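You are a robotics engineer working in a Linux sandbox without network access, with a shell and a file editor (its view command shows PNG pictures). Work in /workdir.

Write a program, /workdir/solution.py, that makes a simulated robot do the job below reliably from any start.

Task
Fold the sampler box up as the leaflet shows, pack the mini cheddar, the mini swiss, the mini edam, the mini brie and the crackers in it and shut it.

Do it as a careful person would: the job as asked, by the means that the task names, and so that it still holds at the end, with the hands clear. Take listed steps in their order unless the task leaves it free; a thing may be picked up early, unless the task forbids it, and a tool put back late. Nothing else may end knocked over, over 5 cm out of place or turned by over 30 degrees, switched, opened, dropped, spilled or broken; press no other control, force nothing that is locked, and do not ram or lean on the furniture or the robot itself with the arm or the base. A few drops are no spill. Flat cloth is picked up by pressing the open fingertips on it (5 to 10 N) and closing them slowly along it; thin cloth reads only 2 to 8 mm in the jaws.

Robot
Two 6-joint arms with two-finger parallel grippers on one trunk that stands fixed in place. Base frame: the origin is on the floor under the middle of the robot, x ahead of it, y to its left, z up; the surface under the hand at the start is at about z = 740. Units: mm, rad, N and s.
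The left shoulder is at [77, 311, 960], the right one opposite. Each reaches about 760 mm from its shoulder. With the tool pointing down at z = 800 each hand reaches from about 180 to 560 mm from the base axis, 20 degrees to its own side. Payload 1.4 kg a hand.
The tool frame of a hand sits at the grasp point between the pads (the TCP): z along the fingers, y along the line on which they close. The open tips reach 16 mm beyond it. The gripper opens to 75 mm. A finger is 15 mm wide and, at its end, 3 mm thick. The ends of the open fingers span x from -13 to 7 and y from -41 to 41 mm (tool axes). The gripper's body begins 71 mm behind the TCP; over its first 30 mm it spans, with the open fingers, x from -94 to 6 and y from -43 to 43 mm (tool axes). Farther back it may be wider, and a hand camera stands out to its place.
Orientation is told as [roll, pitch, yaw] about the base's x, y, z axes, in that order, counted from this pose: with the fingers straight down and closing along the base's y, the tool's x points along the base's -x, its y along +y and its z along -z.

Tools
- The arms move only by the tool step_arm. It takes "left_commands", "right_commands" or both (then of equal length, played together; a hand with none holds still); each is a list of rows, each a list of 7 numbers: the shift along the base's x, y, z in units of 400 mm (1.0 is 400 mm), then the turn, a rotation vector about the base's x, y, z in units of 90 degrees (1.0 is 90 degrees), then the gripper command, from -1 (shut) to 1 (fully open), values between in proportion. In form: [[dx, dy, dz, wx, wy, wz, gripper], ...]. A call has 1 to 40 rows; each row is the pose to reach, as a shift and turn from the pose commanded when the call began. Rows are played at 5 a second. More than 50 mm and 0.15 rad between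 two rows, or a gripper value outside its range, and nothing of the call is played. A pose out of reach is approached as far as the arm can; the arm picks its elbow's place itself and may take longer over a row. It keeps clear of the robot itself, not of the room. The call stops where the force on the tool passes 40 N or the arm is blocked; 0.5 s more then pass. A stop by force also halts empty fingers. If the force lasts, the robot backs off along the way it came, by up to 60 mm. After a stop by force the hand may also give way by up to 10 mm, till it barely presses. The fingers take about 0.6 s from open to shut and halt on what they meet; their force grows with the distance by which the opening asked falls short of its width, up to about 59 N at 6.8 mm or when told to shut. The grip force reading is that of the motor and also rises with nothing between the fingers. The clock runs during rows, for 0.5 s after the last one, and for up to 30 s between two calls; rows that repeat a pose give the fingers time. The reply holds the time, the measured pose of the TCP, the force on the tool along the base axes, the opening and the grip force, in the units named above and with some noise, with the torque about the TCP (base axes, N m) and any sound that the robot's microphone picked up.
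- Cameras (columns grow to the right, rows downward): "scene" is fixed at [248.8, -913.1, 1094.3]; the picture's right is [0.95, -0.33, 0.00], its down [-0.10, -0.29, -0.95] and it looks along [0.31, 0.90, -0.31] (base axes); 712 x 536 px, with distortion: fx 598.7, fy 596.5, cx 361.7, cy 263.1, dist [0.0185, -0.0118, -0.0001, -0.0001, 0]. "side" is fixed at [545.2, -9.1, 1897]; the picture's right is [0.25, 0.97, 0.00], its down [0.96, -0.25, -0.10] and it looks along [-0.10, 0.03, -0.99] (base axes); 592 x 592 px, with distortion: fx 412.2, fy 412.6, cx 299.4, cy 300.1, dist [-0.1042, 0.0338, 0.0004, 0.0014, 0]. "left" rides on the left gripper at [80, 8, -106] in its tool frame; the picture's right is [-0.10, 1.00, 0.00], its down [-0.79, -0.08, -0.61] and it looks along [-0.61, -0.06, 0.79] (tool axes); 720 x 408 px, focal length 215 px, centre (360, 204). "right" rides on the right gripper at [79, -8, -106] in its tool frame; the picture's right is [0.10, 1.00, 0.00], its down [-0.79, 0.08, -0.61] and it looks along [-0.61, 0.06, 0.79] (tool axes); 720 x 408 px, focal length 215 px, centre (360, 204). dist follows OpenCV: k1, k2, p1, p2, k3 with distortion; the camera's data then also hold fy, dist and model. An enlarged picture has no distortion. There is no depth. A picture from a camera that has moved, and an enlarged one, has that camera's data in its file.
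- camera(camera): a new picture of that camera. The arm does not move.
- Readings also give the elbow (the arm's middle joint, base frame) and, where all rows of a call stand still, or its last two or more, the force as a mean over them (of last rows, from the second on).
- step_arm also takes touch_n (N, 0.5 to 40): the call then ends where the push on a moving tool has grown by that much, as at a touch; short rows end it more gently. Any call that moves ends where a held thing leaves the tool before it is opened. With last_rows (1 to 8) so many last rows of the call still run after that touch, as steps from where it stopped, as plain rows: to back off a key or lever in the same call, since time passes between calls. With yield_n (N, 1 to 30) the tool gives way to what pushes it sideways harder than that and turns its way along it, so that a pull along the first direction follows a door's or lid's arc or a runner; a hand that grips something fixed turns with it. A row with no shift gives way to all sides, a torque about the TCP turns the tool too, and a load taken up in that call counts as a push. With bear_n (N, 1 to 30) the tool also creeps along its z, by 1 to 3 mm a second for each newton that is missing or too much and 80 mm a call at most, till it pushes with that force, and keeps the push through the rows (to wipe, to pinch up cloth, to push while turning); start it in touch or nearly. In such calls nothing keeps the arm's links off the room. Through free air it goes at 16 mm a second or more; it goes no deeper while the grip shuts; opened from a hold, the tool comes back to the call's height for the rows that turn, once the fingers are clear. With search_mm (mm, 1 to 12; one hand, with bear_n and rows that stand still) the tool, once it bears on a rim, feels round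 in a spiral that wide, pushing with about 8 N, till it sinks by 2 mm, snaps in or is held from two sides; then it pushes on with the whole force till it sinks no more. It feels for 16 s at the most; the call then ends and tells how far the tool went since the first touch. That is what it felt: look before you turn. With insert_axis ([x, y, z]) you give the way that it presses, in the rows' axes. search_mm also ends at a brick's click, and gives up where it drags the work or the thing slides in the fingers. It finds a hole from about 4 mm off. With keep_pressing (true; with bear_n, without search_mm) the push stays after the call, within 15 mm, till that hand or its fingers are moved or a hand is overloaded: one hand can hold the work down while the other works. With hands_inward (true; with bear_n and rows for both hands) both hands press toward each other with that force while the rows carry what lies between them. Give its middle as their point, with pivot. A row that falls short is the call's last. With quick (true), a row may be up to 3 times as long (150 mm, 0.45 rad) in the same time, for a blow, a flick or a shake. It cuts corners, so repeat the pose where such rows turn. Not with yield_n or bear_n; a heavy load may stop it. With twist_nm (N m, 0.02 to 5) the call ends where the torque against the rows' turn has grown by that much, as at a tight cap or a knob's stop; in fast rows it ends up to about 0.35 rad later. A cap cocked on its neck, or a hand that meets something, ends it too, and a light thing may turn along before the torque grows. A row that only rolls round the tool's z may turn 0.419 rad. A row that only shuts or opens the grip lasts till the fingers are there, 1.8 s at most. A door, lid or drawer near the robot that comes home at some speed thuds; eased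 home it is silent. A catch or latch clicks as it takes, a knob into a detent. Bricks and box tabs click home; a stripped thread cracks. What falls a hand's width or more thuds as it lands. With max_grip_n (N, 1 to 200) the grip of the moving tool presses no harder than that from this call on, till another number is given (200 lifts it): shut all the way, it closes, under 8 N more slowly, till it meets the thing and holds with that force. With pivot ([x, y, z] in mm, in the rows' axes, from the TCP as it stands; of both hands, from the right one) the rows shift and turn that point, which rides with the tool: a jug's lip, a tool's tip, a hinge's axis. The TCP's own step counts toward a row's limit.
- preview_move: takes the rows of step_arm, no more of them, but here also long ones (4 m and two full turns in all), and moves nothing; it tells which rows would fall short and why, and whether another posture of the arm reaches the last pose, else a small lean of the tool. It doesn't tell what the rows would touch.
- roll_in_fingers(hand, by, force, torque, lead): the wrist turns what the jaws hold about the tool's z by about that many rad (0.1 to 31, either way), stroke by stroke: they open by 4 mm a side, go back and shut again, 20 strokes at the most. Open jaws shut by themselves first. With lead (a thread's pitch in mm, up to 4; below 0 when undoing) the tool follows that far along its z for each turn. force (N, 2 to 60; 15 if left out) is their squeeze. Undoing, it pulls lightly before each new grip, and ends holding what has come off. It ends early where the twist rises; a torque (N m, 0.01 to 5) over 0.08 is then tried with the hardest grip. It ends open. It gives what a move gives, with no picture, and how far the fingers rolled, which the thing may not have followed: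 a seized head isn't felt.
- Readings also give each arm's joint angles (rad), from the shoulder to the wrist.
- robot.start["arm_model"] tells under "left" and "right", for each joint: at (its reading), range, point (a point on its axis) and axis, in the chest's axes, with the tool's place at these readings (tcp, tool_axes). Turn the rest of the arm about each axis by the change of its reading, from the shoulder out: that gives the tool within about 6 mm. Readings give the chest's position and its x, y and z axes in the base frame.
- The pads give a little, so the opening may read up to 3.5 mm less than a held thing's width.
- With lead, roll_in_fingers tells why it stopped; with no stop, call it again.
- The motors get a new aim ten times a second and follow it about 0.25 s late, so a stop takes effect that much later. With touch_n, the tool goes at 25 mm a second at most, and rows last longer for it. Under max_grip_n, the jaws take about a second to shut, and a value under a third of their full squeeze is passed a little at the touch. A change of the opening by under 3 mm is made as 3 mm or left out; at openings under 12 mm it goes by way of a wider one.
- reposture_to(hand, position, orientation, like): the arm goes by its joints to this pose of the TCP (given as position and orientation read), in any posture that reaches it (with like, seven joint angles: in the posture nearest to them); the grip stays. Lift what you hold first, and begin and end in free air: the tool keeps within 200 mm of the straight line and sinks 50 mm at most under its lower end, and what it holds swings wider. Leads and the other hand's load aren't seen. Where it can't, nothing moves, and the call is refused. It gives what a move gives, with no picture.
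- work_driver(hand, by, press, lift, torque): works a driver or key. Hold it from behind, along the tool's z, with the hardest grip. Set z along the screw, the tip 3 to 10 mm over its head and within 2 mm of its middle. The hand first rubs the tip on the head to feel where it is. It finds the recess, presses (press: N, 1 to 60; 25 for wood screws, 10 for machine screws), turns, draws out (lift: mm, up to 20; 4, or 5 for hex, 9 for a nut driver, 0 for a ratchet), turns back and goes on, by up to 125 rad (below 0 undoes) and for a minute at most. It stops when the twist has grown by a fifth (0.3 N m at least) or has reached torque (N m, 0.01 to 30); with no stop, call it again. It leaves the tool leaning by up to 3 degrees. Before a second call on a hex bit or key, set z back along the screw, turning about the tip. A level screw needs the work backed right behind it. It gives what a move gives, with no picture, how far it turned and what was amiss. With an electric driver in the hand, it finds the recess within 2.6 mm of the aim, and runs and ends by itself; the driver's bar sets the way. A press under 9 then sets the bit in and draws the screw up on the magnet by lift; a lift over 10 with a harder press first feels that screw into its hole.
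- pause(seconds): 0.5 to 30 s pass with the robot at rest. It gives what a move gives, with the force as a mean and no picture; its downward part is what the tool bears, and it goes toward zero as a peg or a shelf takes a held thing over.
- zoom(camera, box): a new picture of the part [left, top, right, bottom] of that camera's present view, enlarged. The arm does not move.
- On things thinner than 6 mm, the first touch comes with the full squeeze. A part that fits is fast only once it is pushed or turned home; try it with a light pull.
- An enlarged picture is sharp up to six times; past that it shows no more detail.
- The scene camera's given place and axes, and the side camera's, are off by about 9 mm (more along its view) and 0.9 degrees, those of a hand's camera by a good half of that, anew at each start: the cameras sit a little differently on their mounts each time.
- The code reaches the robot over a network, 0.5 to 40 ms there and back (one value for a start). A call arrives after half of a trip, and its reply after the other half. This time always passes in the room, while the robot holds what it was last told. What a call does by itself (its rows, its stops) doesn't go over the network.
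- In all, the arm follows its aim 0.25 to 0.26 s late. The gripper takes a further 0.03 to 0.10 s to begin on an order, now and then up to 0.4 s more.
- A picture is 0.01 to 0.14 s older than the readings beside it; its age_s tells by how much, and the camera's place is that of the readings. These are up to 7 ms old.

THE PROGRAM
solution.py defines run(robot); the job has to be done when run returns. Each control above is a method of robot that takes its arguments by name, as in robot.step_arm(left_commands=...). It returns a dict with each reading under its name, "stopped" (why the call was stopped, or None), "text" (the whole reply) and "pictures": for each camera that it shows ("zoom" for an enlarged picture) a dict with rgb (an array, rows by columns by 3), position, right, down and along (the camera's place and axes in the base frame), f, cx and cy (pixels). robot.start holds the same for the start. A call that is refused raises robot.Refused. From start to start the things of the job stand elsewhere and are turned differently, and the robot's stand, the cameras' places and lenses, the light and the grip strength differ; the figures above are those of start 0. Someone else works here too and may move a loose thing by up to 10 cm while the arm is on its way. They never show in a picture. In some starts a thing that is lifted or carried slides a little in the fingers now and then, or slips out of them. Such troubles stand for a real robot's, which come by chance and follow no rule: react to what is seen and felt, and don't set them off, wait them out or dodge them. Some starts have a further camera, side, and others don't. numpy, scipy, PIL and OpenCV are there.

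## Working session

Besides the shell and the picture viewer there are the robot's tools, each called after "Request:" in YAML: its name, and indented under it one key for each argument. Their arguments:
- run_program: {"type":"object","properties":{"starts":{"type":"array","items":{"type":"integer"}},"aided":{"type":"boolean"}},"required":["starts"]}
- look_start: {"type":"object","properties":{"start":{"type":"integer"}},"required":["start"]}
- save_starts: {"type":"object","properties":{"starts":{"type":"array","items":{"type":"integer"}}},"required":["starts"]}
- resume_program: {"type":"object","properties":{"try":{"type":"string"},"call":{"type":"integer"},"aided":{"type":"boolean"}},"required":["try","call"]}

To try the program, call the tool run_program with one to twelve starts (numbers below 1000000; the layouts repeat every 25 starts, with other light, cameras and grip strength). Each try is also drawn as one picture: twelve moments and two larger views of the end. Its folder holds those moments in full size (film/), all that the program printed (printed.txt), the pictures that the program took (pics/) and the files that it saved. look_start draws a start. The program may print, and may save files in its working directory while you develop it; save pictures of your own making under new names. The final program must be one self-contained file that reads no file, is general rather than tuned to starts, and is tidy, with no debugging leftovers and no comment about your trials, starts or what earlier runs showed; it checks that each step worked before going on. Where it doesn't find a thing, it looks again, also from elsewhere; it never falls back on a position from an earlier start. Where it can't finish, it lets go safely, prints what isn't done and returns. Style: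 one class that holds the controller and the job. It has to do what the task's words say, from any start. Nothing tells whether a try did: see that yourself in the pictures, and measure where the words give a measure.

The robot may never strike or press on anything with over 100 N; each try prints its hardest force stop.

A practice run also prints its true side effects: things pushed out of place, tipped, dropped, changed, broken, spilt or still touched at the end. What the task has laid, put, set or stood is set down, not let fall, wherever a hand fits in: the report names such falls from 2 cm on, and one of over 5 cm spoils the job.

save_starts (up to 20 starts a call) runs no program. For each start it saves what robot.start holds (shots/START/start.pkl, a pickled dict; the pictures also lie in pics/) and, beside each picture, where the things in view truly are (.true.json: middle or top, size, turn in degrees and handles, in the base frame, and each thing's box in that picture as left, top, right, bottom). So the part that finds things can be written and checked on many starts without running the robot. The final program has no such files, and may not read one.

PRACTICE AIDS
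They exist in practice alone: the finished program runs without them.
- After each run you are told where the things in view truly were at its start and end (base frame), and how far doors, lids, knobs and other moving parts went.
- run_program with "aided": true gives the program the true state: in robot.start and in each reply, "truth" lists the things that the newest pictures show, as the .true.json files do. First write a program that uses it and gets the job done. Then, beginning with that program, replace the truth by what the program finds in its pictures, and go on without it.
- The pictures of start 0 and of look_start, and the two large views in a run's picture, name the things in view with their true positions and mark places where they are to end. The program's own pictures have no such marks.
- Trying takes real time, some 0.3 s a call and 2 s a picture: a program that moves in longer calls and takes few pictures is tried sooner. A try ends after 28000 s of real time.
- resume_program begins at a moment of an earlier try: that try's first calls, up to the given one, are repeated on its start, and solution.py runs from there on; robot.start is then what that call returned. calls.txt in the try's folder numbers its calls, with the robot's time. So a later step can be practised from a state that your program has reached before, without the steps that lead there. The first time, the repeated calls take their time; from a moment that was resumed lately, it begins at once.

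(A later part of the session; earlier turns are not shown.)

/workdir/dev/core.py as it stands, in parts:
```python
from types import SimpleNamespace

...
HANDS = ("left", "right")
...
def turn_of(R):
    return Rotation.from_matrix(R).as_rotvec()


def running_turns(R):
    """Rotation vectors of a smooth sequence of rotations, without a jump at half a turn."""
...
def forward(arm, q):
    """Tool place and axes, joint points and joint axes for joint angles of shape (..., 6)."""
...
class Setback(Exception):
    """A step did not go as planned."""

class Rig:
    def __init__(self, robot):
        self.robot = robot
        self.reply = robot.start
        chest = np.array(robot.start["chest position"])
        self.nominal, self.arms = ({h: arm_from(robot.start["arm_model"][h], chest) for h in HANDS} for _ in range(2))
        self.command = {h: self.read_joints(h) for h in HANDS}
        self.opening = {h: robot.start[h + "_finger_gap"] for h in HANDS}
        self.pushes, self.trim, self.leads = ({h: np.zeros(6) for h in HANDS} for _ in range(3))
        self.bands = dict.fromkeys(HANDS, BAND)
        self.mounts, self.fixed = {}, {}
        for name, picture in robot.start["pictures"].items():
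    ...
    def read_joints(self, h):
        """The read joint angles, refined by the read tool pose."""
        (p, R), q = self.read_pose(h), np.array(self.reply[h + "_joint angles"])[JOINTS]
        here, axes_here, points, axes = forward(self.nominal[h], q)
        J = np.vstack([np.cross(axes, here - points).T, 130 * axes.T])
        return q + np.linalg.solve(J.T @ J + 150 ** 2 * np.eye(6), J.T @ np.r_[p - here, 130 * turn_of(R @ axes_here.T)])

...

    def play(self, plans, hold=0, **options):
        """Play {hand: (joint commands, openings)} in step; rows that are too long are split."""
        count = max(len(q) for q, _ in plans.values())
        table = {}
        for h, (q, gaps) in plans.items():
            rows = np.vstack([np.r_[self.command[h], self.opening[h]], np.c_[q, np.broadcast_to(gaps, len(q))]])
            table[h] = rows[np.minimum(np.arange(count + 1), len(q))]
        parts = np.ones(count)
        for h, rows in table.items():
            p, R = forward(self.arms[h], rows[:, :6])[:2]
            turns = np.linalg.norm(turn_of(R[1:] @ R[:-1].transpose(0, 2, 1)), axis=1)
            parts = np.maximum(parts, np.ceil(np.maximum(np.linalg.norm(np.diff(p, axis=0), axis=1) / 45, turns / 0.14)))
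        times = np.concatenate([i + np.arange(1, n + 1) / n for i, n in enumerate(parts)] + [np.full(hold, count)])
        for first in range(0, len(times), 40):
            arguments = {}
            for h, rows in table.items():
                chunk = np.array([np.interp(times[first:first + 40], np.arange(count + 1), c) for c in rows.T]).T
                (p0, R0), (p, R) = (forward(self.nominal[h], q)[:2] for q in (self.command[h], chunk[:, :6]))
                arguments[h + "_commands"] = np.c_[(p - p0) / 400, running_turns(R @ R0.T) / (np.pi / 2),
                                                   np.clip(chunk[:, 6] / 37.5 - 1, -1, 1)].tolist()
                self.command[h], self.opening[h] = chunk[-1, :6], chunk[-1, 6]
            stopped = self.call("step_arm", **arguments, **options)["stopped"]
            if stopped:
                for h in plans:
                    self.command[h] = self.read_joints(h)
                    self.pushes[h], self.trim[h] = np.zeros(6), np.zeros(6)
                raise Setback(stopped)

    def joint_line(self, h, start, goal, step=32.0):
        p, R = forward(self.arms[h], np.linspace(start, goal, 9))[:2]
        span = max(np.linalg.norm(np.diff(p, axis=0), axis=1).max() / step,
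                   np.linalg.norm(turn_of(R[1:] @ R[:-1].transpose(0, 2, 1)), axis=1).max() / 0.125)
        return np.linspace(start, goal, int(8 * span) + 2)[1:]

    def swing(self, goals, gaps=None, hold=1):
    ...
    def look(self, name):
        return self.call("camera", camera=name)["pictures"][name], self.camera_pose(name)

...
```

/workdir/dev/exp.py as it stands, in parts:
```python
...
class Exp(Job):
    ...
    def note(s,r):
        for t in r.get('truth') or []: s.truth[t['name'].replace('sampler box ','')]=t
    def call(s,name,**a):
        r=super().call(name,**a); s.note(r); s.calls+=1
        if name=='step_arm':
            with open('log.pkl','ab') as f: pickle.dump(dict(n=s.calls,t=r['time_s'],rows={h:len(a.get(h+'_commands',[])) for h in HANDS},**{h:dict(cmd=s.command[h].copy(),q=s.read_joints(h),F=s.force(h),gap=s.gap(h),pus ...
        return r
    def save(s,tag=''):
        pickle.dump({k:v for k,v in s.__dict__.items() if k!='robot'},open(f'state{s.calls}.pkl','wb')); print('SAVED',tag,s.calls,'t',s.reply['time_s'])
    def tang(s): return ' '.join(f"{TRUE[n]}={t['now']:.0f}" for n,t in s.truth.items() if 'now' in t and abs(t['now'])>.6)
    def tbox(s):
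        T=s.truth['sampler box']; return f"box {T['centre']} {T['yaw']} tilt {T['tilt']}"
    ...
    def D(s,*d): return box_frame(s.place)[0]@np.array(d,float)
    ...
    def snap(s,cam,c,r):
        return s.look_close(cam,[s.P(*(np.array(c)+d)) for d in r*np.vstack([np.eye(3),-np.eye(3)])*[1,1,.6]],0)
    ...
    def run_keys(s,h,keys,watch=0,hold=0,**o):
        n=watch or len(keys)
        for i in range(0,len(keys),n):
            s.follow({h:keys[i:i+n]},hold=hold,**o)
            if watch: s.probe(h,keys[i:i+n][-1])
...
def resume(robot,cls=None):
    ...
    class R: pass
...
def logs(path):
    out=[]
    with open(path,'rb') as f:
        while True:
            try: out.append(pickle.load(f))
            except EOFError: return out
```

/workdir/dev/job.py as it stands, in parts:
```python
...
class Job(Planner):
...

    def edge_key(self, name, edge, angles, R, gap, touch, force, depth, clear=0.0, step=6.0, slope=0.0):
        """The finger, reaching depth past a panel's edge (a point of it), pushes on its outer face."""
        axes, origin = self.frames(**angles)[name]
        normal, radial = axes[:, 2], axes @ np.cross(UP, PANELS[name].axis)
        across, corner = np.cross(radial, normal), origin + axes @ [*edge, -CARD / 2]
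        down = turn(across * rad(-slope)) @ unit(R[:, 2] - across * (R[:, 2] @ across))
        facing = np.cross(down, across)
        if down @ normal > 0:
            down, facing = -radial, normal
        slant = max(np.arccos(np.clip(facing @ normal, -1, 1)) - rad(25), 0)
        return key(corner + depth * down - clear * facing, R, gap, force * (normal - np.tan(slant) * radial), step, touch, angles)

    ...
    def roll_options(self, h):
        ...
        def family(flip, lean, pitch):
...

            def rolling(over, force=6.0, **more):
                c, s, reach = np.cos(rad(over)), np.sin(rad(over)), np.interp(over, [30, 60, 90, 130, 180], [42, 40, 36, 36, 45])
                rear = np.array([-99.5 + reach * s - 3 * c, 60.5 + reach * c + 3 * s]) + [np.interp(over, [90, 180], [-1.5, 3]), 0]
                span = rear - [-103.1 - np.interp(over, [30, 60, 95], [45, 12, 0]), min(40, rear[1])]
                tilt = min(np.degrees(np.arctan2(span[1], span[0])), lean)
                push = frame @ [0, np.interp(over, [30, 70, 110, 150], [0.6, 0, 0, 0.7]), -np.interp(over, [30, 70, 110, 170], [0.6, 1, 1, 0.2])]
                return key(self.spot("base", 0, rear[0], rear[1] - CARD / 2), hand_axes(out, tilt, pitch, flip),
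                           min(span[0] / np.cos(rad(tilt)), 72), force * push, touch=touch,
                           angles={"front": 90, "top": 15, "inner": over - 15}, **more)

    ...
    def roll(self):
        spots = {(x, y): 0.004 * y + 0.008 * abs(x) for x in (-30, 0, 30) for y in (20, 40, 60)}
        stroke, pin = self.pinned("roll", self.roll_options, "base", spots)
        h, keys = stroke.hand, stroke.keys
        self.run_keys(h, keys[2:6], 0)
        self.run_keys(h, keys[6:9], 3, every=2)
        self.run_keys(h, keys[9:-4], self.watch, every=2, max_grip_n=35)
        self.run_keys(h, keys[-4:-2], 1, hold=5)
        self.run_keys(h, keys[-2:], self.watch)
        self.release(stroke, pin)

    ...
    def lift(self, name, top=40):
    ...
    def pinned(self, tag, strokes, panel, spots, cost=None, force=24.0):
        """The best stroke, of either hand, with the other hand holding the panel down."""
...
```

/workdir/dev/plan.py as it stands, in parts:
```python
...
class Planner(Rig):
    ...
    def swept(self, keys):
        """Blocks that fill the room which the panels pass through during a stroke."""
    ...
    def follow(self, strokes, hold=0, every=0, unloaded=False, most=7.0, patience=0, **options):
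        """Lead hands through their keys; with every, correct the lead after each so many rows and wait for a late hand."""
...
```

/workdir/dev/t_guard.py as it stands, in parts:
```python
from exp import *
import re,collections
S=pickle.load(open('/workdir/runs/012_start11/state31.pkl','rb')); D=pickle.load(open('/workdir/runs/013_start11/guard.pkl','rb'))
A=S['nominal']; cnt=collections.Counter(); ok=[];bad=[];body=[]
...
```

Request:
resume_program:
  try: "047_start22"
  call: 369
  aided: true

```text
start 22: the program ran to its end; ended at 526 s after 261 calls; force stops 0; side effects: none; picture: runs/048_start22/film.png
truly, at the start (base frame, mm): sampler box middle [417.0, -21.0, 741.0], turned 174.0 degrees; mini cheddar middle [511.0, 260.0, 751.0], turned 85.0 degrees; sampler box inside top [417.0, -23.0, 743.0], turned 174.0 degrees; mini swiss middle [404.0, -555.0, 751.0], turned -16.0 degrees; mini edam middle [383.0, 271.0, 751.0], turned -17.0 degrees; mini brie middle [673.0, 206.0, 751.0], turned -32.0 degrees; crackers middle [508.0, -542.0, 751.0], turned 56.0 degrees; sampler box right front ear middle [307.0, 118.0, 741.0], turned to -0.0 degrees (shut 90.0, open 0.0); sampler box right side middle [294.0, -9.0, 741.0], turned to 0.0 degrees (shut 90.0, open 0.0); sampler box front wall middle [430.0, 107.0, 741.0], turned to -0.0 degrees (shut 90.0, open 0.0); sampler box wall top middle [432.0, 136.0, 741.0], turned to -0.0 degrees (shut 90.0, open 0.0); sampler box inner wall middle [435.0, 166.0, 741.0], turned to 0.0 degrees (shut 90.0, open 0.0); sampler box lid flap middle [380.0, -389.0, 741.0], turned to 0.0 degrees (shut 90.0, open 0.0); sampler box right back ear middle [282.0, -136.0, 741.0], turned to 0.0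 degrees (shut 90.0, open 0.0); sampler box left front ear middle [552.0, 94.0, 741.0], turned to -0.0 degrees (shut 90.0, open 0.0); sampler box left side middle [539.0, -33.0, 741.0], turned to 0.0 degrees (shut 90.0, open 0.0)
truly, at the end (base frame, mm): sampler box middle [398.0, -23.0, 742.0], turned 177.0 degrees; mini cheddar middle [511.0, 260.0, 751.0], turned 85.0 degrees; sampler box inside top [398.0, -24.0, 743.0], turned 177.0 degrees; mini swiss middle [404.0, -555.0, 751.0], turned -16.0 degrees; mini edam middle [383.0, 271.0, 751.0], turned -17.0 degrees; mini brie middle [673.0, 206.0, 751.0], turned -32.0 degrees; crackers middle [508.0, -542.0, 751.0], turned 56.0 degrees; sampler box lid flap middle [381.0, -391.0, 747.0], turned to 14.2 degrees (shut 90.0, open 0.0); sampler box right lid wing middle [273.0, -272.0, 742.0], turned to 0.0 degrees (shut 90.0, open 0.0); sampler box lid middle [386.0, -274.0, 741.0], turned to 0.0 degrees (shut 90.0, open 0.0); sampler box left lid wing middle [499.0, -282.0, 742.0], turned to 0.1 degrees (shut 90.0, open 0.0); sampler box right back ear middle [320.0, -119.0, 773.0], turned to 86.4 degrees (shut 90.0, open 0.0); sampler box inner wall middle [406.0, 165.0, 744.0], turned to 4.0 degrees (shut 90.0, open 0.0); sampler box back wall middle [392.0, -151.0, 741.0], turned to -0.0 degrees (shut 90.0, open 0.0); sampler box wall top middle [405.0, 135.0, 742.0], turned to 1.1 degrees (shut 90.0, open 0.0); sampler box left back ear middle [461.0, -125.0, 768.0], turned to 88.1 degrees (shut 90.0, open 0.0)
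truly, parts that move: sampler box right front ear turns from 90 (shut) to 0 (open) degrees: -0 at the start, -71.1 to 172 on the way, 86.8 at the end; sampler box right side turns from 90 (shut) to 0 (open) degrees: 0 at the start, 0 to 158.4 on the way, 78.6 at the end; sampler box front wall turns from 90 (shut) to 0 (open) degrees: -0 at the start, -0 to -0 on the way, -0 at the end; sampler box wall top turns from 90 (shut) to 0 (open) degrees: -0 at the start, -0 to 1.1 on the way, 1.1 at the end; sampler box inner wall turns from 90 (shut) to 0 (open) degrees: 0 at the start, 0 to 4 on the way, 4 at the end; sampler box lid flap turns from 90 (shut) to 0 (open) degrees: 0 at the start, 0 to 14.2 on the way, 14.2 at the end; sampler box right back ear turns from 90 (shut) to 0 (open) degrees: 0 at the start, -71 to 172 on the way, 86.4 at the end; sampler box left front ear turns from 90 (shut) to 0 (open) degrees: -0 at the start, -74.1 to 164.4 on the way, 84.4 at the end
ear bear+ -0.2 left 0.3 {lean: 0, pitch: 30, flip: -1, skew: 0} right 2.3 {spot: (-50, 115), heading: 0, pitch: -15}
  settled [ 0.2 -0.  -0.5]
   {'bear+': -12, 'side+': 88} miss [-3.3  2.   2.7] F [-0.7 -0.1  1.2] gap 21 side+=86 bear+=-5 
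   {'bear+': 30, 'side+': 88} miss [1.7 0.4 2.8] F [ 2.  -3.6  1. ] gap 33 side+=92 bear+=32 
   {'bear+': 60, 'side+': 88} miss [-4.7 -1.9  1.5] F [-2.9  2.9  1.3] gap 45 side+=91 bear+=72 
   {'bear+': 100, 'side+': 88} miss [ 5.4 -5.  -5.4] F [-2.5  2.7  0. ] gap 57 side+=86 bear+=126 
   {'bear+': 125, 'side+': 90} miss [1.9 2.9 1.7] F [ 3.  -0.5  0.5] gap 36 side+=87 bear+=130 
   {'bear+': 175, 'side+': 90} miss [-4.2  8.5  3.8] F [-1.6  3.1 -0.1] gap 9 side+=96 bear+=172 
   {'bear+': 120, 'side+': 90} miss [-5.2 -1.8 -0.3] F [-1.2  1.7 -0.4] gap 75 side+=86 bear+=88 
   {'bear+': 120, 'side+': 90} miss [-7.9  1.4  1.6] F [ 0.  -0.1 -1.7] gap 75 side+=86 bear+=86 
fear+=-34 side+=86 top=1 inner=4 flap=14 bear+=86 fear-=-35 side-=88 bear-=-35 box [398.0, -22.0, 742.0] 178.0 tilt 0
SAVED  451 t 373.5
ear bear- 1.1 right 0.4 {lean: 10, pitch: -15, flip: 1, skew: 0} left 3.3 {spot: (50, 115), heading: 336, pitch: 15}
  settled [7.5 0.1 7.7]
fear+=-34 side+=86 top=1 inner=4 flap=14 bear+=86 fear-=-35 side-=81 bear-=88 box [398.0, -22.0, 742.0] 178.0 tilt 0
SAVED  514 t 425.6
ear fear+ 0.6 left 0.5 {lean: 0, pitch: 15, flip: -1, skew: 0} right 1.2 {spot: (-50, -20), heading: 192, pitch: 30}
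  settled [-1.8  0.7 -1. ]
fear+=87 side+=79 top=1 inner=4 flap=14 bear+=86 fear-=-35 side-=82 bear-=88 box [398.0, -22.0, 742.0] 177.0 tilt 0
SAVED  571 t 475.2
ear fear- 1.0 left 0.5 {lean: 0, pitch: 30, flip: 1, skew: 0} right 1.5 {spot: (50, -115), heading: 288, pitch: 30}
  settled [-0.   0.2 -1.7]
fear+=87 side+=79 top=1 inner=4 flap=14 bear+=86 fear-=84 side-=89 bear-=88 box [398.0, -23.0, 742.0] 177.0 tilt 0
SAVED  630 t 525.5
```

```bash
cd /workdir
cat > solution.py <<'E'
import sys
sys.path.insert(0,'/workdir/dev')
from exp import *
def run(robot):
    c=resume(robot); c.sync()
    def done(): c.sync(); print(c.tang(),c.tbox()); c.save()
    c.lift('inner',55); done()
    c.watch=2
    c.roll(); done()
E
```

```text
(no output)
```

Request:
resume_program:
  try: "048_start22"
  call: 630
  aided: true

```text
start 22: the program ran to its end; ended at 604 s after 111 calls; force stops 0; side effects: none; picture: runs/049_start22/film.png
truly, at the start (base frame, mm): sampler box middle [417.0, -21.0, 741.0], turned 174.0 degrees; mini cheddar middle [511.0, 260.0, 751.0], turned 85.0 degrees; sampler box inside top [417.0, -23.0, 743.0], turned 174.0 degrees; mini swiss middle [404.0, -555.0, 751.0], turned -16.0 degrees; mini edam middle [383.0, 271.0, 751.0], turned -17.0 degrees; mini brie middle [673.0, 206.0, 751.0], turned -32.0 degrees; crackers middle [508.0, -542.0, 751.0], turned 56.0 degrees; sampler box right front ear middle [307.0, 118.0, 741.0], turned to -0.0 degrees (shut 90.0, open 0.0); sampler box right side middle [294.0, -9.0, 741.0], turned to 0.0 degrees (shut 90.0, open 0.0); sampler box front wall middle [430.0, 107.0, 741.0], turned to -0.0 degrees (shut 90.0, open 0.0); sampler box wall top middle [432.0, 136.0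, 741.0], turned to -0.0 degrees (shut 90.0, open 0.0); sampler box inner wall middle [435.0, 166.0, 741.0], turned to 0.0 degrees (shut 90.0, open 0.0); sampler box lid flap middle [380.0, -389.0, 741.0], turned to 0.0 degrees (shut 90.0, open 0.0); sampler box right back ear middle [282.0, -136.0, 741.0], turned to 0.0 degrees (shut 90.0, open 0.0); sampler box left front ear middle [552.0, 94.0, 741.0], turned to -0.0 degrees (shut 90.0, open 0.0); sampler box left side middle [539.0, -33.0, 741.0], turned to 0.0 degrees (shut 90.0, open 0.0)
truly, at the end (base frame, mm): sampler box middle [396.0, -27.0, 742.0], turned 178.0 degrees; mini cheddar middle [511.0, 260.0, 751.0], turned 85.0 degrees; sampler box inside top [396.0, -28.0, 743.0], turned 178.0 degrees; mini swiss middle [404.0, -555.0, 751.0], turned -16.0 degrees; mini edam middle [383.0, 271.0, 751.0], turned -17.0 degrees; mini brie middle [673.0, 206.0, 751.0], turned -32.0 degrees; crackers middle [508.0, -542.0, 751.0], turned 56.0 degrees; sampler box lid flap middle [382.0, -395.0, 747.0], turned to 14.2 degrees (shut 90.0, open 0.0); sampler box right lid wing middle [274.0, -277.0, 742.0], turned to 0.0 degrees (shut 90.0, open 0.0); sampler box lid middle [387.0, -278.0, 741.0], turned to 0.0 degrees (shut 90.0, open 0.0); sampler box left lid wing middle [500.0, -285.0, 742.0], turned to 0.1 degrees (shut 90.0, open 0.0); sampler box right back ear middle [319.0, -124.0, 773.0], turned to 85.9 degrees (shut 90.0, open 0.0); sampler box inner wall middle [402.0, 120.0, 813.0], turned to 16.7 degrees (shut 90.0, open 0.0); sampler box back wall middle [391.0, -155.0, 741.0], turned to -0.0 degrees (shut 90.0, open 0.0); sampler box wall top middle [401.0, 110.0, 786.0], turned to 3.1 degrees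 (shut 90.0, open 0.0); sampler box left back ear middle [462.0, -128.0, 770.0], turned to 87.6 degrees (shut 90.0, open 0.0)
truly, parts that move: sampler box right front ear turns from 90 (shut) to 0 (open) degrees: -0 at the start, -34.5 to 172 on the way, 86.8 at the end; sampler box right side turns from 90 (shut) to 0 (open) degrees: 0 at the start, 0 to 95.5 on the way, 78.5 at the end; sampler box front wall turns from 90 (shut) to 0 (open) degrees: -0 at the start, -0.7 to 91.4 on the way, 51.4 at the end; sampler box wall top turns from 90 (shut) to 0 (open) degrees: -0 at the start, -3.8 to 15.4 on the way, 3.1 at the end; sampler box inner wall turns from 90 (shut) to 0 (open) degrees: 0 at the start, 0 to 36.4 on the way, 16.7 at the end; sampler box lid flap turns from 90 (shut) to 0 (open) degrees: 0 at the start, 0 to 14.2 on the way, 14.2 at the end; sampler box right back ear turns from 90 (shut) to 0 (open) degrees: 0 at the start, -34.5 to 172 on the way, 85.9 at the end; sampler box left front ear turns from 90 (shut) to 0 (open) degrees: -0 at the start, -35.1 to 164.4 on the way, 84.4 at the end
lift inner left 1.1 {along: 22, flip: 1, pitch: 15}
  settled [ 1.4 -1.   1. ]
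fear+=86 side+=79 front=-1 top=2 inner=16 flap=14 bear+=86 fear-=84 side-=89 bear-=88 box [395.0, -24.0, 742.0] 178.0 tilt 0
SAVED  654 t 547.5
roll 3.1 left 1.0 {flip: 1, lean: 28, pitch: 15} right 1.0 {spot: (0, 60), heading: 312, pitch: 0}
  settled [-0.4 -0.2  1.2]
   {'front': 78, 'top': 9, 'inner': 23} miss [-6.8  1.1  4.4] F [ 2.8 -2.1  0.3] gap 55 fear+=86 side+=79 front=74 top=11 inner=27 fear-=88 side-=89 
   {'front': 90, 'top': 15, 'inner': 30} miss [-0.2 -6.5 -5.1] F [-1.1 -1.7  0.7] gap 65 fear+=86 side+=79 front=54 top=5 inner=18 fear-=85 side-=89 
   {'front': 90, 'top': 15, 'inner': 60} miss [  5.5 -11.   -9.3] F [ 0.8 -3.4  1.8] gap 51 fear+=86 side+=79 front=65 top=5 inner=17 fear-=86 side-=89 
   {'front': 90, 'top': 15, 'inner': 90} miss [ 5.9 -0.5 -2.4] F [ 3.1 -5.8  2.1] gap 40 fear+=90 side+=79 front=90 top=2 inner=13 fear-=90 side-=89 
   {'front': 90, 'top': 15, 'inner': 120} miss [7.3 0.1 0.8] F [ 3.8 -9.1  1.2] gap 33 fear+=91 side+=79 front=91 top=2 inner=12 fear-=92 side-=89 
   {'front': 90, 'top': 15, 'inner': 150} miss [ 6.1  1.2 14.1] F [ 5.7 -8.  10.4] gap 20 fear+=95 side+=78 front=91 top=2 inner=12 fear-=106 side-=89 
   {'front': 90, 'top': 90, 'inner': 90} miss [ 5.6 -2.6 20.7] F [ 6.9 -9.  20.4] gap 2 fear+=96 side+=78 front=91 top=-4 inner=6 fear-=108 side-=89 
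   {'front': 90, 'top': 90, 'inner': 90} miss [ 5.3 -2.1 25.3] F [ 3.4 -9.2 31.9] gap 3 fear+=95 side+=78 front=91 top=-4 inner=6 fear-=105 side-=89 
   {'front': 90, 'top': 90, 'inner': 90} miss [-28.2  27.5   0.8] F [ 0.6 -2.  -1.2] gap 40 fear+=95 side+=78 front=90 top=4 inner=16 fear-=90 side-=85 
fear+=87 side+=78 front=51 top=3 inner=17 flap=14 bear+=86 fear-=84 side-=85 bear-=88 box [396.0, -27.0, 742.0] 178.0 tilt 0
SAVED  741 t 604.1
```

```bash
cd /workdir; python3 - <<'E'
s=open('dev/job.py').read()
s=s.replace("gap, touch, force, depth,\n                                     clear + 3, slope=-17, **more)","gap, touch, force,\n                                     np.interp(front, [5, 40], [depth, 22]), clear + 3, slope=-17, **more)")
s=s.replace("def rolling(over, force=6.0, **more):","def rolling(over, force=8.0, **more):").replace("np.interp(over, [30, 60, 90, 130, 180], [42, 40, 36, 36, 45])","np.interp(over, [30, 90, 130, 180], [30, 32, 36, 45])")
s=s.replace("self.run_keys(h, keys[9:-4], self.watch, every=2, max_grip_n=35)","self.run_keys(h, keys[9:-4], self.watch, every=2, patience=1, max_grip_n=35)")
open('dev/job.py','w').write(s)
E
sed -i "/c.lift/d" solution.py
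```

```text
(no output)
```

Request:
resume_program:
  try: "049_start22"
  call: 654
  aided: true

```text
start 22: the program crashed; ended at 595 s after 93 calls; force stops 1, the hardest at 78 N; side effects: sampler is still touched; sampler front is still touched; sampler inner is still touched; picture: runs/050_start22/film.png
truly, at the start (base frame, mm): sampler box middle [417.0, -21.0, 741.0], turned 174.0 degrees; mini cheddar middle [511.0, 260.0, 751.0], turned 85.0 degrees; sampler box inside top [417.0, -23.0, 743.0], turned 174.0 degrees; mini swiss middle [404.0, -555.0, 751.0], turned -16.0 degrees; mini edam middle [383.0, 271.0, 751.0], turned -17.0 degrees; mini brie middle [673.0, 206.0, 751.0], turned -32.0 degrees; crackers middle [508.0, -542.0, 751.0], turned 56.0 degrees; sampler box right front ear middle [307.0, 118.0, 741.0], turned to -0.0 degrees (shut 90.0, open 0.0); sampler box right side middle [294.0, -9.0, 741.0], turned to 0.0 degrees (shut 90.0, open 0.0); sampler box front wall middle [430.0, 107.0, 741.0], turned to -0.0 degrees (shut 90.0, open 0.0); sampler box wall top middle [432.0, 136.0, 741.0], turned to -0.0 degrees (shut 90.0, open 0.0); sampler box inner wall middle [435.0, 166.0, 741.0], turned to 0.0 degrees (shut 90.0, open 0.0); sampler box lid flap middle [380.0, -389.0, 741.0], turned to 0.0 degrees (shut 90.0, open 0.0); sampler box right back ear middle [282.0, -136.0, 741.0], turned to 0.0 degrees (shut 90.0, open 0.0); sampler box left front ear middle [552.0, 94.0, 741.0], turned to -0.0 degrees (shut 90.0, open 0.0); sampler box left side middle [539.0, -33.0, 741.0], turned to 0.0 degrees (shut 90.0, open 0.0)
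truly, at the end (base frame, mm): sampler box middle [396.0, -24.0, 741.0], turned 178.0 degrees; mini cheddar middle [511.0, 260.0, 751.0], turned 85.0 degrees; sampler box inside top [395.0, -26.0, 743.0], turned 178.0 degrees; mini swiss middle [404.0, -555.0, 751.0], turned -16.0 degrees; mini edam middle [383.0, 271.0, 751.0], turned -17.0 degrees; mini brie middle [673.0, 206.0, 751.0], turned -32.0 degrees; crackers middle [508.0, -542.0, 751.0], turned 56.0 degrees; sampler box front wall middle [399.0, 77.0, 768.0], turned to 89.7 degrees (shut 90.0, open 0.0); sampler box inner wall middle [399.0, 66.0, 774.0], turned to 116.4 degrees (shut 90.0, open 0.0); sampler box wall top middle [399.0, 75.0, 797.0], turned to 50.0 degrees (shut 90.0, open 0.0); sampler box left front ear middle [467.0, 72.0, 769.0], turned to 89.6 degrees (shut 90.0, open 0.0); sampler box back wall middle [391.0, -153.0, 742.0], turned to 0.0 degrees (shut 90.0, open 0.0); sampler box right back ear middle [324.0, -122.0, 769.0], turned to 86.0 degrees (shut 90.0, open 0.0); sampler box right front ear middle [331.0, 76.0, 769.0], turned to 89.6 degrees (shut 90.0, open 0.0); sampler box left back ear middle [460.0, -126.0, 769.0], turned to 87.7 degrees (shut 90.0, open 0.0); sampler box right side middle [298.0, -21.0, 768.0], turned to 87.7 degrees (shut 90.0, open 0.0)
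truly, parts that move: sampler box right front ear turns from 90 (shut) to 0 (open) degrees: -0 at the start, -0 to 92.9 on the way, 89.6 at the end; sampler box right side turns from 90 (shut) to 0 (open) degrees: 0 at the start, 0 to 87.7 on the way, 87.7 at the end; sampler box front wall turns from 90 (shut) to 0 (open) degrees: -0 at the start, -0.7 to 90.9 on the way, 89.7 at the end; sampler box wall top turns from 90 (shut) to 0 (open) degrees: -0 at the start, -0 to 59.2 on the way, 50 at the end; sampler box inner wall turns from 90 (shut) to 0 (open) degrees: 0 at the start, 0 to 122.4 on the way, 116.4 at the end; sampler box lid flap turns from 90 (shut) to 0 (open) degrees: 0 at the start, 0 to 14.2 on the way, 14.2 at the end; sampler box right back ear turns from 90 (shut) to 0 (open) degrees: 0 at the start, 0 to 86.4 on the way, 86 at the end; sampler box left front ear turns from 90 (shut) to 0 (open) degrees: -0 at the start, -0 to 101.7 on the way, 89.6 at the end
roll 3.1 left 1.0 {flip: 1, lean: 28, pitch: 15} right 1.0 {spot: (0, 60), heading: 312, pitch: 0}
  settled [0.2 0.  1.3]
   {'front': 78, 'top': 9, 'inner': 23} miss [ 2.8  2.5 -0.8] F [ 1.8 -3.3  2.3] gap 56 fear+=86 side+=79 front=65 top=18 inner=46 fear-=87 side-=89 
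   {'front': 90, 'top': 15, 'inner': 30} miss [ 1.2 -3.9 -3. ] F [ 3.1 -0.7  3.4] gap 56 fear+=87 side+=79 front=81 top=17 inner=46 fear-=89 side-=89 
   {'front': 90, 'top': 15, 'inner': 60} miss [ 0.2 -3.3 -0.1] F [1.4 0.4 7.2] gap 45 fear+=93 side+=79 front=90 top=19 inner=53 fear-=90 side-=89 
   {'front': 90, 'top': 15, 'inner': 90} miss [ 0.4 -4.3  2.1] F [ 4.9 -6.2 12.6] gap 39 fear+=93 side+=80 front=91 top=19 inner=84 fear-=102 side-=89 
   {'front': 90, 'top': 15, 'inner': 120} miss [-0.1  0.5  6.8] F [ 4.5 -7.1 18.2] gap 33 fear+=92 side+=82 front=91 top=20 inner=104 fear-=96 side-=89 
   {'front': 90, 'top': 15, 'inner': 150} miss [-3.3 -1.   5.9] F [ 4.6 -9.8 20.8] gap 21 fear+=90 side+=86 front=90 top=37 inner=122 fear-=90 side-=89 
   {'front': 90, 'top': 90, 'inner': 90} miss [-5.6 -1.   2.4] F [ 4.8 -6.3 19.1] gap 9 fear+=90 side+=88 front=91 top=57 inner=122 fear-=90 side-=89 
   {'front': 90, 'top': 90, 'inner': 90} miss [-6.2 -0.6  6.3] F [ 6.  -7.8 29.7] gap 9 fear+=90 side+=88 front=90 top=59 inner=120 fear-=90 side-=89 
Traceback (most recent call last):
  File "solution.py", line 8, in run
    c.roll(); done()
    ~~~~~~^^
  File "/workdir/dev/job.py", line 194, in roll
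    self.run_keys(h, keys[-2:], self.watch)
    ~~~~~~~~~~~~~^^^^^^^^^^^^^^^^^^^^^^^^^^
  File "/workdir/dev/exp.py", line 43, in run_keys
    s.follow({h:keys[i:i+n]},hold=hold,**o)
    ~~~~~~~~^^^^^^^^^^^^^^^^^^^^^^^^^^^^^^^
  File "/workdir/dev/plan.py", line 175, in follow
    self.play(plans, hold * (rows[-1] == count - 1), **options)
    ~~~~~~~~~^^^^^^^^^^^^^^^^^^^^^^^^^^^^^^^^^^^^^^^^^^^^^^^^^^
  File "/workdir/dev/exp.py", line 53, in play
    return super().play(plans,hold,**o)
           ~~~~~~~~~~~~^^^^^^^^^^^^^^^^
  File "/workdir/dev/core.py", line 462, in play
    raise Setback(stopped)
core.Setback: stopped in row 2 (left hand): the force on the tool passed its limit at 78 N (the readings are from after the stop); the commanded pose is now the measured one
```

```bash
cd /workdir; python3 - <<'E'
s=open('dev/exp.py').read()
s=s.replace("r=super().call(name,**a); s.note(r); s.calls+=1","r=super().call(name,**a); s.note(r); s.calls+=1\n        for l in r['text'].split('\\n'):\n            if 'sound' in l.lower() or 'click' in l or 'heard' in l: print('   SOUND',s.calls,l[:120])")
open('dev/exp.py','w').write(s)
E
cat > solution.py <<'E'
import sys
sys.path.insert(0,'/workdir/dev')
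from exp import *
def run(robot):
    c=resume(robot); c.sync()
    spots = {(x, y): 0.004 * y + 0.008 * abs(x) for x in (-30, 0, 30) for y in (20, 40, 60)}
    stroke, pin = c.pinned("roll", c.roll_options, "base", spots)
    h, keys = stroke.hand, stroke.keys
    c.run_keys(h, keys[2:6], 0)
    c.run_keys(h, keys[6:9], 0, every=2)
    c.run_keys(h, keys[9:-7], 0, every=2, patience=1, max_grip_n=20)
    c.keep=(stroke,pin); c.save()
    c.run_keys(h, keys[-7:-4], 1, every=2, patience=1)
    c.save()
    c.run_keys(h, keys[-4:-3], 1, hold=5)
    c.save()
    k=keys[-4]; c.trim[h]*=0
    for f in (0,15,25,32):
        kk=key(k.p+k.R@k.offset-UP*f/4,k.R,9,c.D(0,3,-f),touch=(k.offset[0],0),angles=k.angles,opening=0)
        c.run_keys(h,[kk],1,hold=3)
    c.snap('scene',(0,-98,30),110); c.look(pin.hand)
    c.follow({h:[k]},hold=2)
    c.save()
E
```

```text
(no output)
```

Request:
resume_program:
  try: "049_start22"
  call: 654
  aided: true

```text
start 22: the program crashed; ended at 586 s after 59 calls; force stops 0; side effects: sampler is still touched; sampler front is still touched; sampler inner is still touched; picture: runs/051_start22/film.png
truly, at the start (base frame, mm): sampler box middle [417.0, -21.0, 741.0], turned 174.0 degrees; mini cheddar middle [511.0, 260.0, 751.0], turned 85.0 degrees; sampler box inside top [417.0, -23.0, 743.0], turned 174.0 degrees; mini swiss middle [404.0, -555.0, 751.0], turned -16.0 degrees; mini edam middle [383.0, 271.0, 751.0], turned -17.0 degrees; mini brie middle [673.0, 206.0, 751.0], turned -32.0 degrees; crackers middle [508.0, -542.0, 751.0], turned 56.0 degrees; sampler box right front ear middle [307.0, 118.0, 741.0], turned to -0.0 degrees (shut 90.0, open 0.0); sampler box right side middle [294.0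, -9.0, 741.0], turned to 0.0 degrees (shut 90.0, open 0.0); sampler box front wall middle [430.0, 107.0, 741.0], turned to -0.0 degrees (shut 90.0, open 0.0); sampler box wall top middle [432.0, 136.0, 741.0], turned to -0.0 degrees (shut 90.0, open 0.0); sampler box inner wall middle [435.0, 166.0, 741.0], turned to 0.0 degrees (shut 90.0, open 0.0); sampler box lid flap middle [380.0, -389.0, 741.0], turned to 0.0 degrees (shut 90.0, open 0.0); sampler box right back ear middle [282.0, -136.0, 741.0], turned to 0.0 degrees (shut 90.0, open 0.0); sampler box left front ear middle [552.0, 94.0, 741.0], turned to -0.0 degrees (shut 90.0, open 0.0); sampler box left side middle [539.0, -33.0, 741.0], turned to 0.0 degrees (shut 90.0, open 0.0)
truly, at the end (base frame, mm): sampler box middle [395.0, -24.0, 741.0], turned 178.0 degrees; mini cheddar middle [511.0, 260.0, 751.0], turned 85.0 degrees; sampler box inside top [395.0, -26.0, 743.0], turned 178.0 degrees; mini swiss middle [404.0, -555.0, 751.0], turned -16.0 degrees; mini edam middle [383.0, 271.0, 751.0], turned -17.0 degrees; mini brie middle [673.0, 206.0, 751.0], turned -32.0 degrees; crackers middle [508.0, -542.0, 751.0], turned 56.0 degrees; sampler box inner wall middle [398.0, 58.0, 781.0], turned to 117.2 degrees (shut 90.0, open 0.0); sampler box wall top middle [399.0, 76.0, 798.0], turned to 21.9 degrees (shut 90.0, open 0.0); sampler box front wall middle [399.0, 77.0, 768.0], turned to 90.3 degrees (shut 90.0, open 0.0); sampler box left front ear middle [467.0, 72.0, 769.0], turned to 89.8 degrees (shut 90.0, open 0.0); sampler box back wall middle [391.0, -152.0, 742.0], turned to 0.0 degrees (shut 90.0, open 0.0); sampler box right back ear middle [322.0, -122.0, 771.0], turned to 86.0 degrees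 (shut 90.0, open 0.0); sampler box right front ear middle [329.0, 76.0, 771.0], turned to 90.5 degrees (shut 90.0, open 0.0); sampler box left back ear middle [460.0, -126.0, 769.0], turned to 87.7 degrees (shut 90.0, open 0.0); sampler box right side middle [297.0, -21.0, 768.0], turned to 84.8 degrees (shut 90.0, open 0.0)
truly, parts that move: sampler box right front ear turns from 90 (shut) to 0 (open) degrees: -0 at the start, -0 to 95.8 on the way, 90.5 at the end; sampler box right side turns from 90 (shut) to 0 (open) degrees: 0 at the start, 0 to 84.8 on the way, 84.8 at the end; sampler box front wall turns from 90 (shut) to 0 (open) degrees: -0 at the start, -0.7 to 91.2 on the way, 90.3 at the end; sampler box wall top turns from 90 (shut) to 0 (open) degrees: -0 at the start, -0 to 21.9 on the way, 21.9 at the end; sampler box inner wall turns from 90 (shut) to 0 (open) degrees: 0 at the start, 0 to 117.2 on the way, 117.2 at the end; sampler box lid flap turns from 90 (shut) to 0 (open) degrees: 0 at the start, 0 to 14.2 on the way, 14.2 at the end; sampler box right back ear turns from 90 (shut) to 0 (open) degrees: 0 at the start, 0 to 86 on the way, 86 at the end; sampler box left front ear turns from 90 (shut) to 0 (open) degrees: -0 at the start, -0 to 111.2 on the way, 89.8 at the end
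roll 3.1 left 1.0 {flip: 1, lean: 28, pitch: 15} right 1.0 {spot: (0, 60), heading: 312, pitch: 0}
  settled [-0.8  0.1  1.2]
SAVED  709 t 582.2
Traceback (most recent call last):
  File "solution.py", line 13, in run
    c.run_keys(h, keys[-7:-4], 1, every=2, patience=1)
    ~~~~~~~~~~^^^^^^^^^^^^^^^^^^^^^^^^^^^^^^^^^^^^^^^^
  File "/workdir/dev/exp.py", line 45, in run_keys
    s.follow({h:keys[i:i+n]},hold=hold,**o)
    ~~~~~~~~^^^^^^^^^^^^^^^^^^^^^^^^^^^^^^^
  File "/workdir/dev/plan.py", line 175, in follow
    self.play(plans, hold * (rows[-1] == count - 1), **options)
    ~~~~~~~~~^^^^^^^^^^^^^^^^^^^^^^^^^^^^^^^^^^^^^^^^^^^^^^^^^^
  File "/workdir/dev/exp.py", line 55, in play
    return super().play(plans,hold,**o)
           ~~~~~~~~~~~~^^^^^^^^^^^^^^^^
  File "/workdir/dev/core.py", line 462, in play
    raise Setback(stopped)
core.Setback: stopped in row 1 (left hand): the held thing left the tool; the commanded pose is now the measured one
```

```bash
cd /workdir; python3 - <<'E'
s=open('dev/core.py').read()
a=s.index("    def play(self, plans");b=s.index("    def joint_line(")
s=s[:a]+'''    def play(self, plans, hold=0, **options):
        """Play {hand: (joint commands, openings)} in step; rows that are too long are split."""
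        count = max(len(q) for q, _ in plans.values())
        todo = {h: np.c_[q, np.broadcast_to(gaps, len(q))][np.minimum(np.arange(count + hold), len(q) - 1)]
                for h, (q, gaps) in plans.items()}
        for _ in range(30):
            todo, arguments = self.split_rows(todo), {}
            for h, rows in todo.items():
                (p0, R0), (p, R) = (forward(self.nominal[h], q)[:2] for q in (self.command[h], rows[:40, :6]))
                arguments[h + "_commands"] = np.c_[(p - p0) / 400, running_turns(R @ R0.T) / (np.pi / 2),
                                                   np.clip(rows[:40, 6] / 37.5 - 1, -1, 1)].tolist()
            stopped, played = self.call("step_arm", **arguments, **options)["stopped"], len(p)
            if stopped:
                played = min(int(re.search(r"row (\\d+)|$", stopped).group(1) or played), played) - 1
            for h, rows in todo.items():
                self.command[h] = self.read_joints(h) if stopped else rows[played - 1, :6]
                self.opening[h], todo[h] = rows[max(played - 1, 0), 6], rows[played:]
            if stopped and (self.carrying or "left the tool" not in stopped):
                raise Setback(stopped)
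            if not any(map(len, todo.values())):
                return
        raise Setback("the arm keeps stopping")

    def split_rows(self, todo):
        table = {h: np.vstack([np.r_[self.command[h], self.opening[h]], rows]) for h, rows in todo.items()}
        parts = 1
        for h, rows in table.items():
            p, R = forward(self.arms[h], rows[:, :6])[:2]
            turns = np.linalg.norm(turn_of(R[1:] @ R[:-1].transpose(0, 2, 1)), axis=1)
            parts = np.maximum(parts, np.ceil(np.maximum(np.linalg.norm(np.diff(p, axis=0), axis=1) / 45, turns / 0.14)))
        times = np.concatenate([i + np.arange(1, n + 1) / n for i, n in enumerate(parts)])
        return {h: np.array([np.interp(times, np.arange(len(rows)), c) for c in rows.T]).T for h, rows in table.items()}

'''+s[b:]
s=s.replace("from types import SimpleNamespace","import re\nfrom types import SimpleNamespace").replace("class Rig:\n","class Rig:\n    carrying = False\n\n")
open('dev/core.py','w').write(s)
E
cd dev; python3 - <<'E'
from exp import *
for l in logs('/workdir/runs/051_start22/log.pkl')[-3:]: print(l['n'],l['rows'],[(l[h]['F'],np.degrees(l[h]['cmd']-l[h]['q'])) for h in HANDS])
E
cd ..; python3 - <<'E'
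s=open('solution.py').read()
a=s.index("    spots =");b=s.index("    c.run_keys(h, keys[-7:-4]")
s=s[:a]+"    stroke,pin=c.keep; h,keys=stroke.hand,stroke.keys\n"+s[b:]
open('solution.py','w').write(s.replace("; c.sync()",""))
E
```

```text
709 {'left': 1, 'right': 0} [(array([-7.1,  7.5, 17.7]), array([ 1.1,  4.8,  0.2, -7.2,  2.9,  1.8])), (array([-1. , -0.7, 22.9]), array([-0. ,  5.8,  2.9, -1.4,  6. ,  0.1]))]
711 {'left': 2, 'right': 0} [(array([-5. ,  6.6, 12.4]), array([ 1.1,  3.8, -0.6, -6.9, -0.2,  2.2])), (array([-0.7, -0.2, 22.9]), array([-0. ,  5.8,  2.9, -1.4,  6.1,  0.1]))]
713 {'left': 1, 'right': 0} [(array([-0.3,  0.9,  1.5]), array([ 1.3,  3.1, -0.9, -7.3, -2.3,  1.9])), (array([ 0.2, -2.5,  5.1]), array([ 0.1,  6.2,  3. , -1.6,  6.5,  0.2]))]
```

Request:
resume_program:
  try: "051_start22"
  call: 709
  aided: true

```text
start 22: the program crashed; ended at 589 s after 13 calls; force stops 0; side effects: sampler is still touched; sampler front is still touched; sampler inner is still touched; picture: runs/052_start22/film.png
truly, at the start (base frame, mm): sampler box middle [417.0, -21.0, 741.0], turned 174.0 degrees; mini cheddar middle [511.0, 260.0, 751.0], turned 85.0 degrees; sampler box inside top [417.0, -23.0, 743.0], turned 174.0 degrees; mini swiss middle [404.0, -555.0, 751.0], turned -16.0 degrees; mini edam middle [383.0, 271.0, 751.0], turned -17.0 degrees; mini brie middle [673.0, 206.0, 751.0], turned -32.0 degrees; crackers middle [508.0, -542.0, 751.0], turned 56.0 degrees; sampler box right front ear middle [307.0, 118.0, 741.0], turned to -0.0 degrees (shut 90.0, open 0.0); sampler box right side middle [294.0, -9.0, 741.0], turned to 0.0 degrees (shut 90.0, open 0.0); sampler box front wall middle [430.0, 107.0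, 741.0], turned to -0.0 degrees (shut 90.0, open 0.0); sampler box wall top middle [432.0, 136.0, 741.0], turned to -0.0 degrees (shut 90.0, open 0.0); sampler box inner wall middle [435.0, 166.0, 741.0], turned to 0.0 degrees (shut 90.0, open 0.0); sampler box lid flap middle [380.0, -389.0, 741.0], turned to 0.0 degrees (shut 90.0, open 0.0); sampler box right back ear middle [282.0, -136.0, 741.0], turned to 0.0 degrees (shut 90.0, open 0.0); sampler box left front ear middle [552.0, 94.0, 741.0], turned to -0.0 degrees (shut 90.0, open 0.0); sampler box left side middle [539.0, -33.0, 741.0], turned to 0.0 degrees (shut 90.0, open 0.0)
truly, at the end (base frame, mm): sampler box middle [404.0, -45.0, 741.0], turned 175.0 degrees; mini cheddar middle [511.0, 260.0, 751.0], turned 85.0 degrees; sampler box inside top [404.0, -46.0, 743.0], turned 175.0 degrees; mini swiss middle [404.0, -555.0, 751.0], turned -16.0 degrees; mini edam middle [383.0, 271.0, 751.0], turned -17.0 degrees; mini brie middle [673.0, 206.0, 751.0], turned -32.0 degrees; crackers middle [508.0, -542.0, 751.0], turned 56.0 degrees; sampler box inner wall middle [410.0, 38.0, 781.0], turned to 120.5 degrees (shut 90.0, open 0.0); sampler box wall top middle [412.0, 55.0, 798.0], turned to 20.3 degrees (shut 90.0, open 0.0); sampler box front wall middle [412.0, 57.0, 768.0], turned to 89.9 degrees (shut 90.0, open 0.0); sampler box left front ear middle [480.0, 48.0, 769.0], turned to 89.6 degrees (shut 90.0, open 0.0); sampler box right front ear middle [342.0, 59.0, 770.0], turned to 89.8 degrees (shut 90.0, open 0.0); sampler box right back ear middle [326.0, -139.0, 770.0], turned to 85.9 degrees (shut 90.0, open 0.0); sampler box back wall middle [393.0, -173.0, 741.0], turned to 0.0 degrees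 (shut 90.0, open 0.0); sampler box left back ear middle [464.0, -149.0, 769.0], turned to 87.6 degrees (shut 90.0, open 0.0); sampler box right side middle [305.0, -37.0, 768.0], turned to 85.3 degrees (shut 90.0, open 0.0)
truly, parts that move: sampler box right front ear turns from 90 (shut) to 0 (open) degrees: -0 at the start, -0 to 95.8 on the way, 89.8 at the end; sampler box right side turns from 90 (shut) to 0 (open) degrees: 0 at the start, 0 to 85.3 on the way, 85.3 at the end; sampler box front wall turns from 90 (shut) to 0 (open) degrees: -0 at the start, -0.7 to 91.2 on the way, 89.9 at the end; sampler box wall top turns from 90 (shut) to 0 (open) degrees: -0 at the start, -0 to 21.4 on the way, 20.3 at the end; sampler box inner wall turns from 90 (shut) to 0 (open) degrees: 0 at the start, 0 to 120.5 on the way, 120.5 at the end; sampler box lid flap turns from 90 (shut) to 0 (open) degrees: 0 at the start, 0 to 14.2 on the way, 14.2 at the end; sampler box right back ear turns from 90 (shut) to 0 (open) degrees: 0 at the start, 0 to 86 on the way, 85.9 at the end; sampler box left front ear turns from 90 (shut) to 0 (open) degrees: -0 at the start, -0 to 111.2 on the way, 89.6 at the end
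   {'front': 90, 'top': 15, 'inner': 120} miss [-3.6  0.4 -4.4] F [ 2.7 -4.1  5.1] gap 33 fear+=91 side+=85 front=90 top=21 inner=116 fear-=90 side-=89 
Traceback (most recent call last):
  File "solution.py", line 7, in run
    c.run_keys(h, keys[-7:-4], 1, every=2, patience=1)
    ~~~~~~~~~~^^^^^^^^^^^^^^^^^^^^^^^^^^^^^^^^^^^^^^^^
  File "/workdir/dev/exp.py", line 45, in run_keys
    s.follow({h:keys[i:i+n]},hold=hold,**o)
    ~~~~~~~~^^^^^^^^^^^^^^^^^^^^^^^^^^^^^^^
  File "/workdir/dev/plan.py", line 183, in follow
    raise Setback("the hand is held off its way")
core.Setback: the hand is held off its way
```

```bash
cd /workdir; python3 - <<'E'
s=open('dev/core.py').read()
a=s.index("            if stopped:\n                played");b=s.index("            if not any(map(len")
s=s[:a]+'''            if stopped:
                played = min(int(re.search(r"row (\\d+)|$", stopped).group(1) or played), played) - 1
            for h, rows in todo.items():
                self.command[h], self.opening[h] = rows[max(played - 1, 0), :6], rows[max(played - 1, 0), 6]
                todo[h] = rows[played:]
            if stopped:
                wanted, self.command = self.command, {h: self.read_joints(h) for h in HANDS}
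                if self.carrying or "left the tool" not in stopped:
                    raise Setback(stopped)
                for h in set(HANDS) - set(todo):
                    self.play({h: (wanted[h][None], self.opening[h])}, 1)
'''+s[b:]
open('dev/core.py','w').write(s)
E
```

```text
(no output)
```

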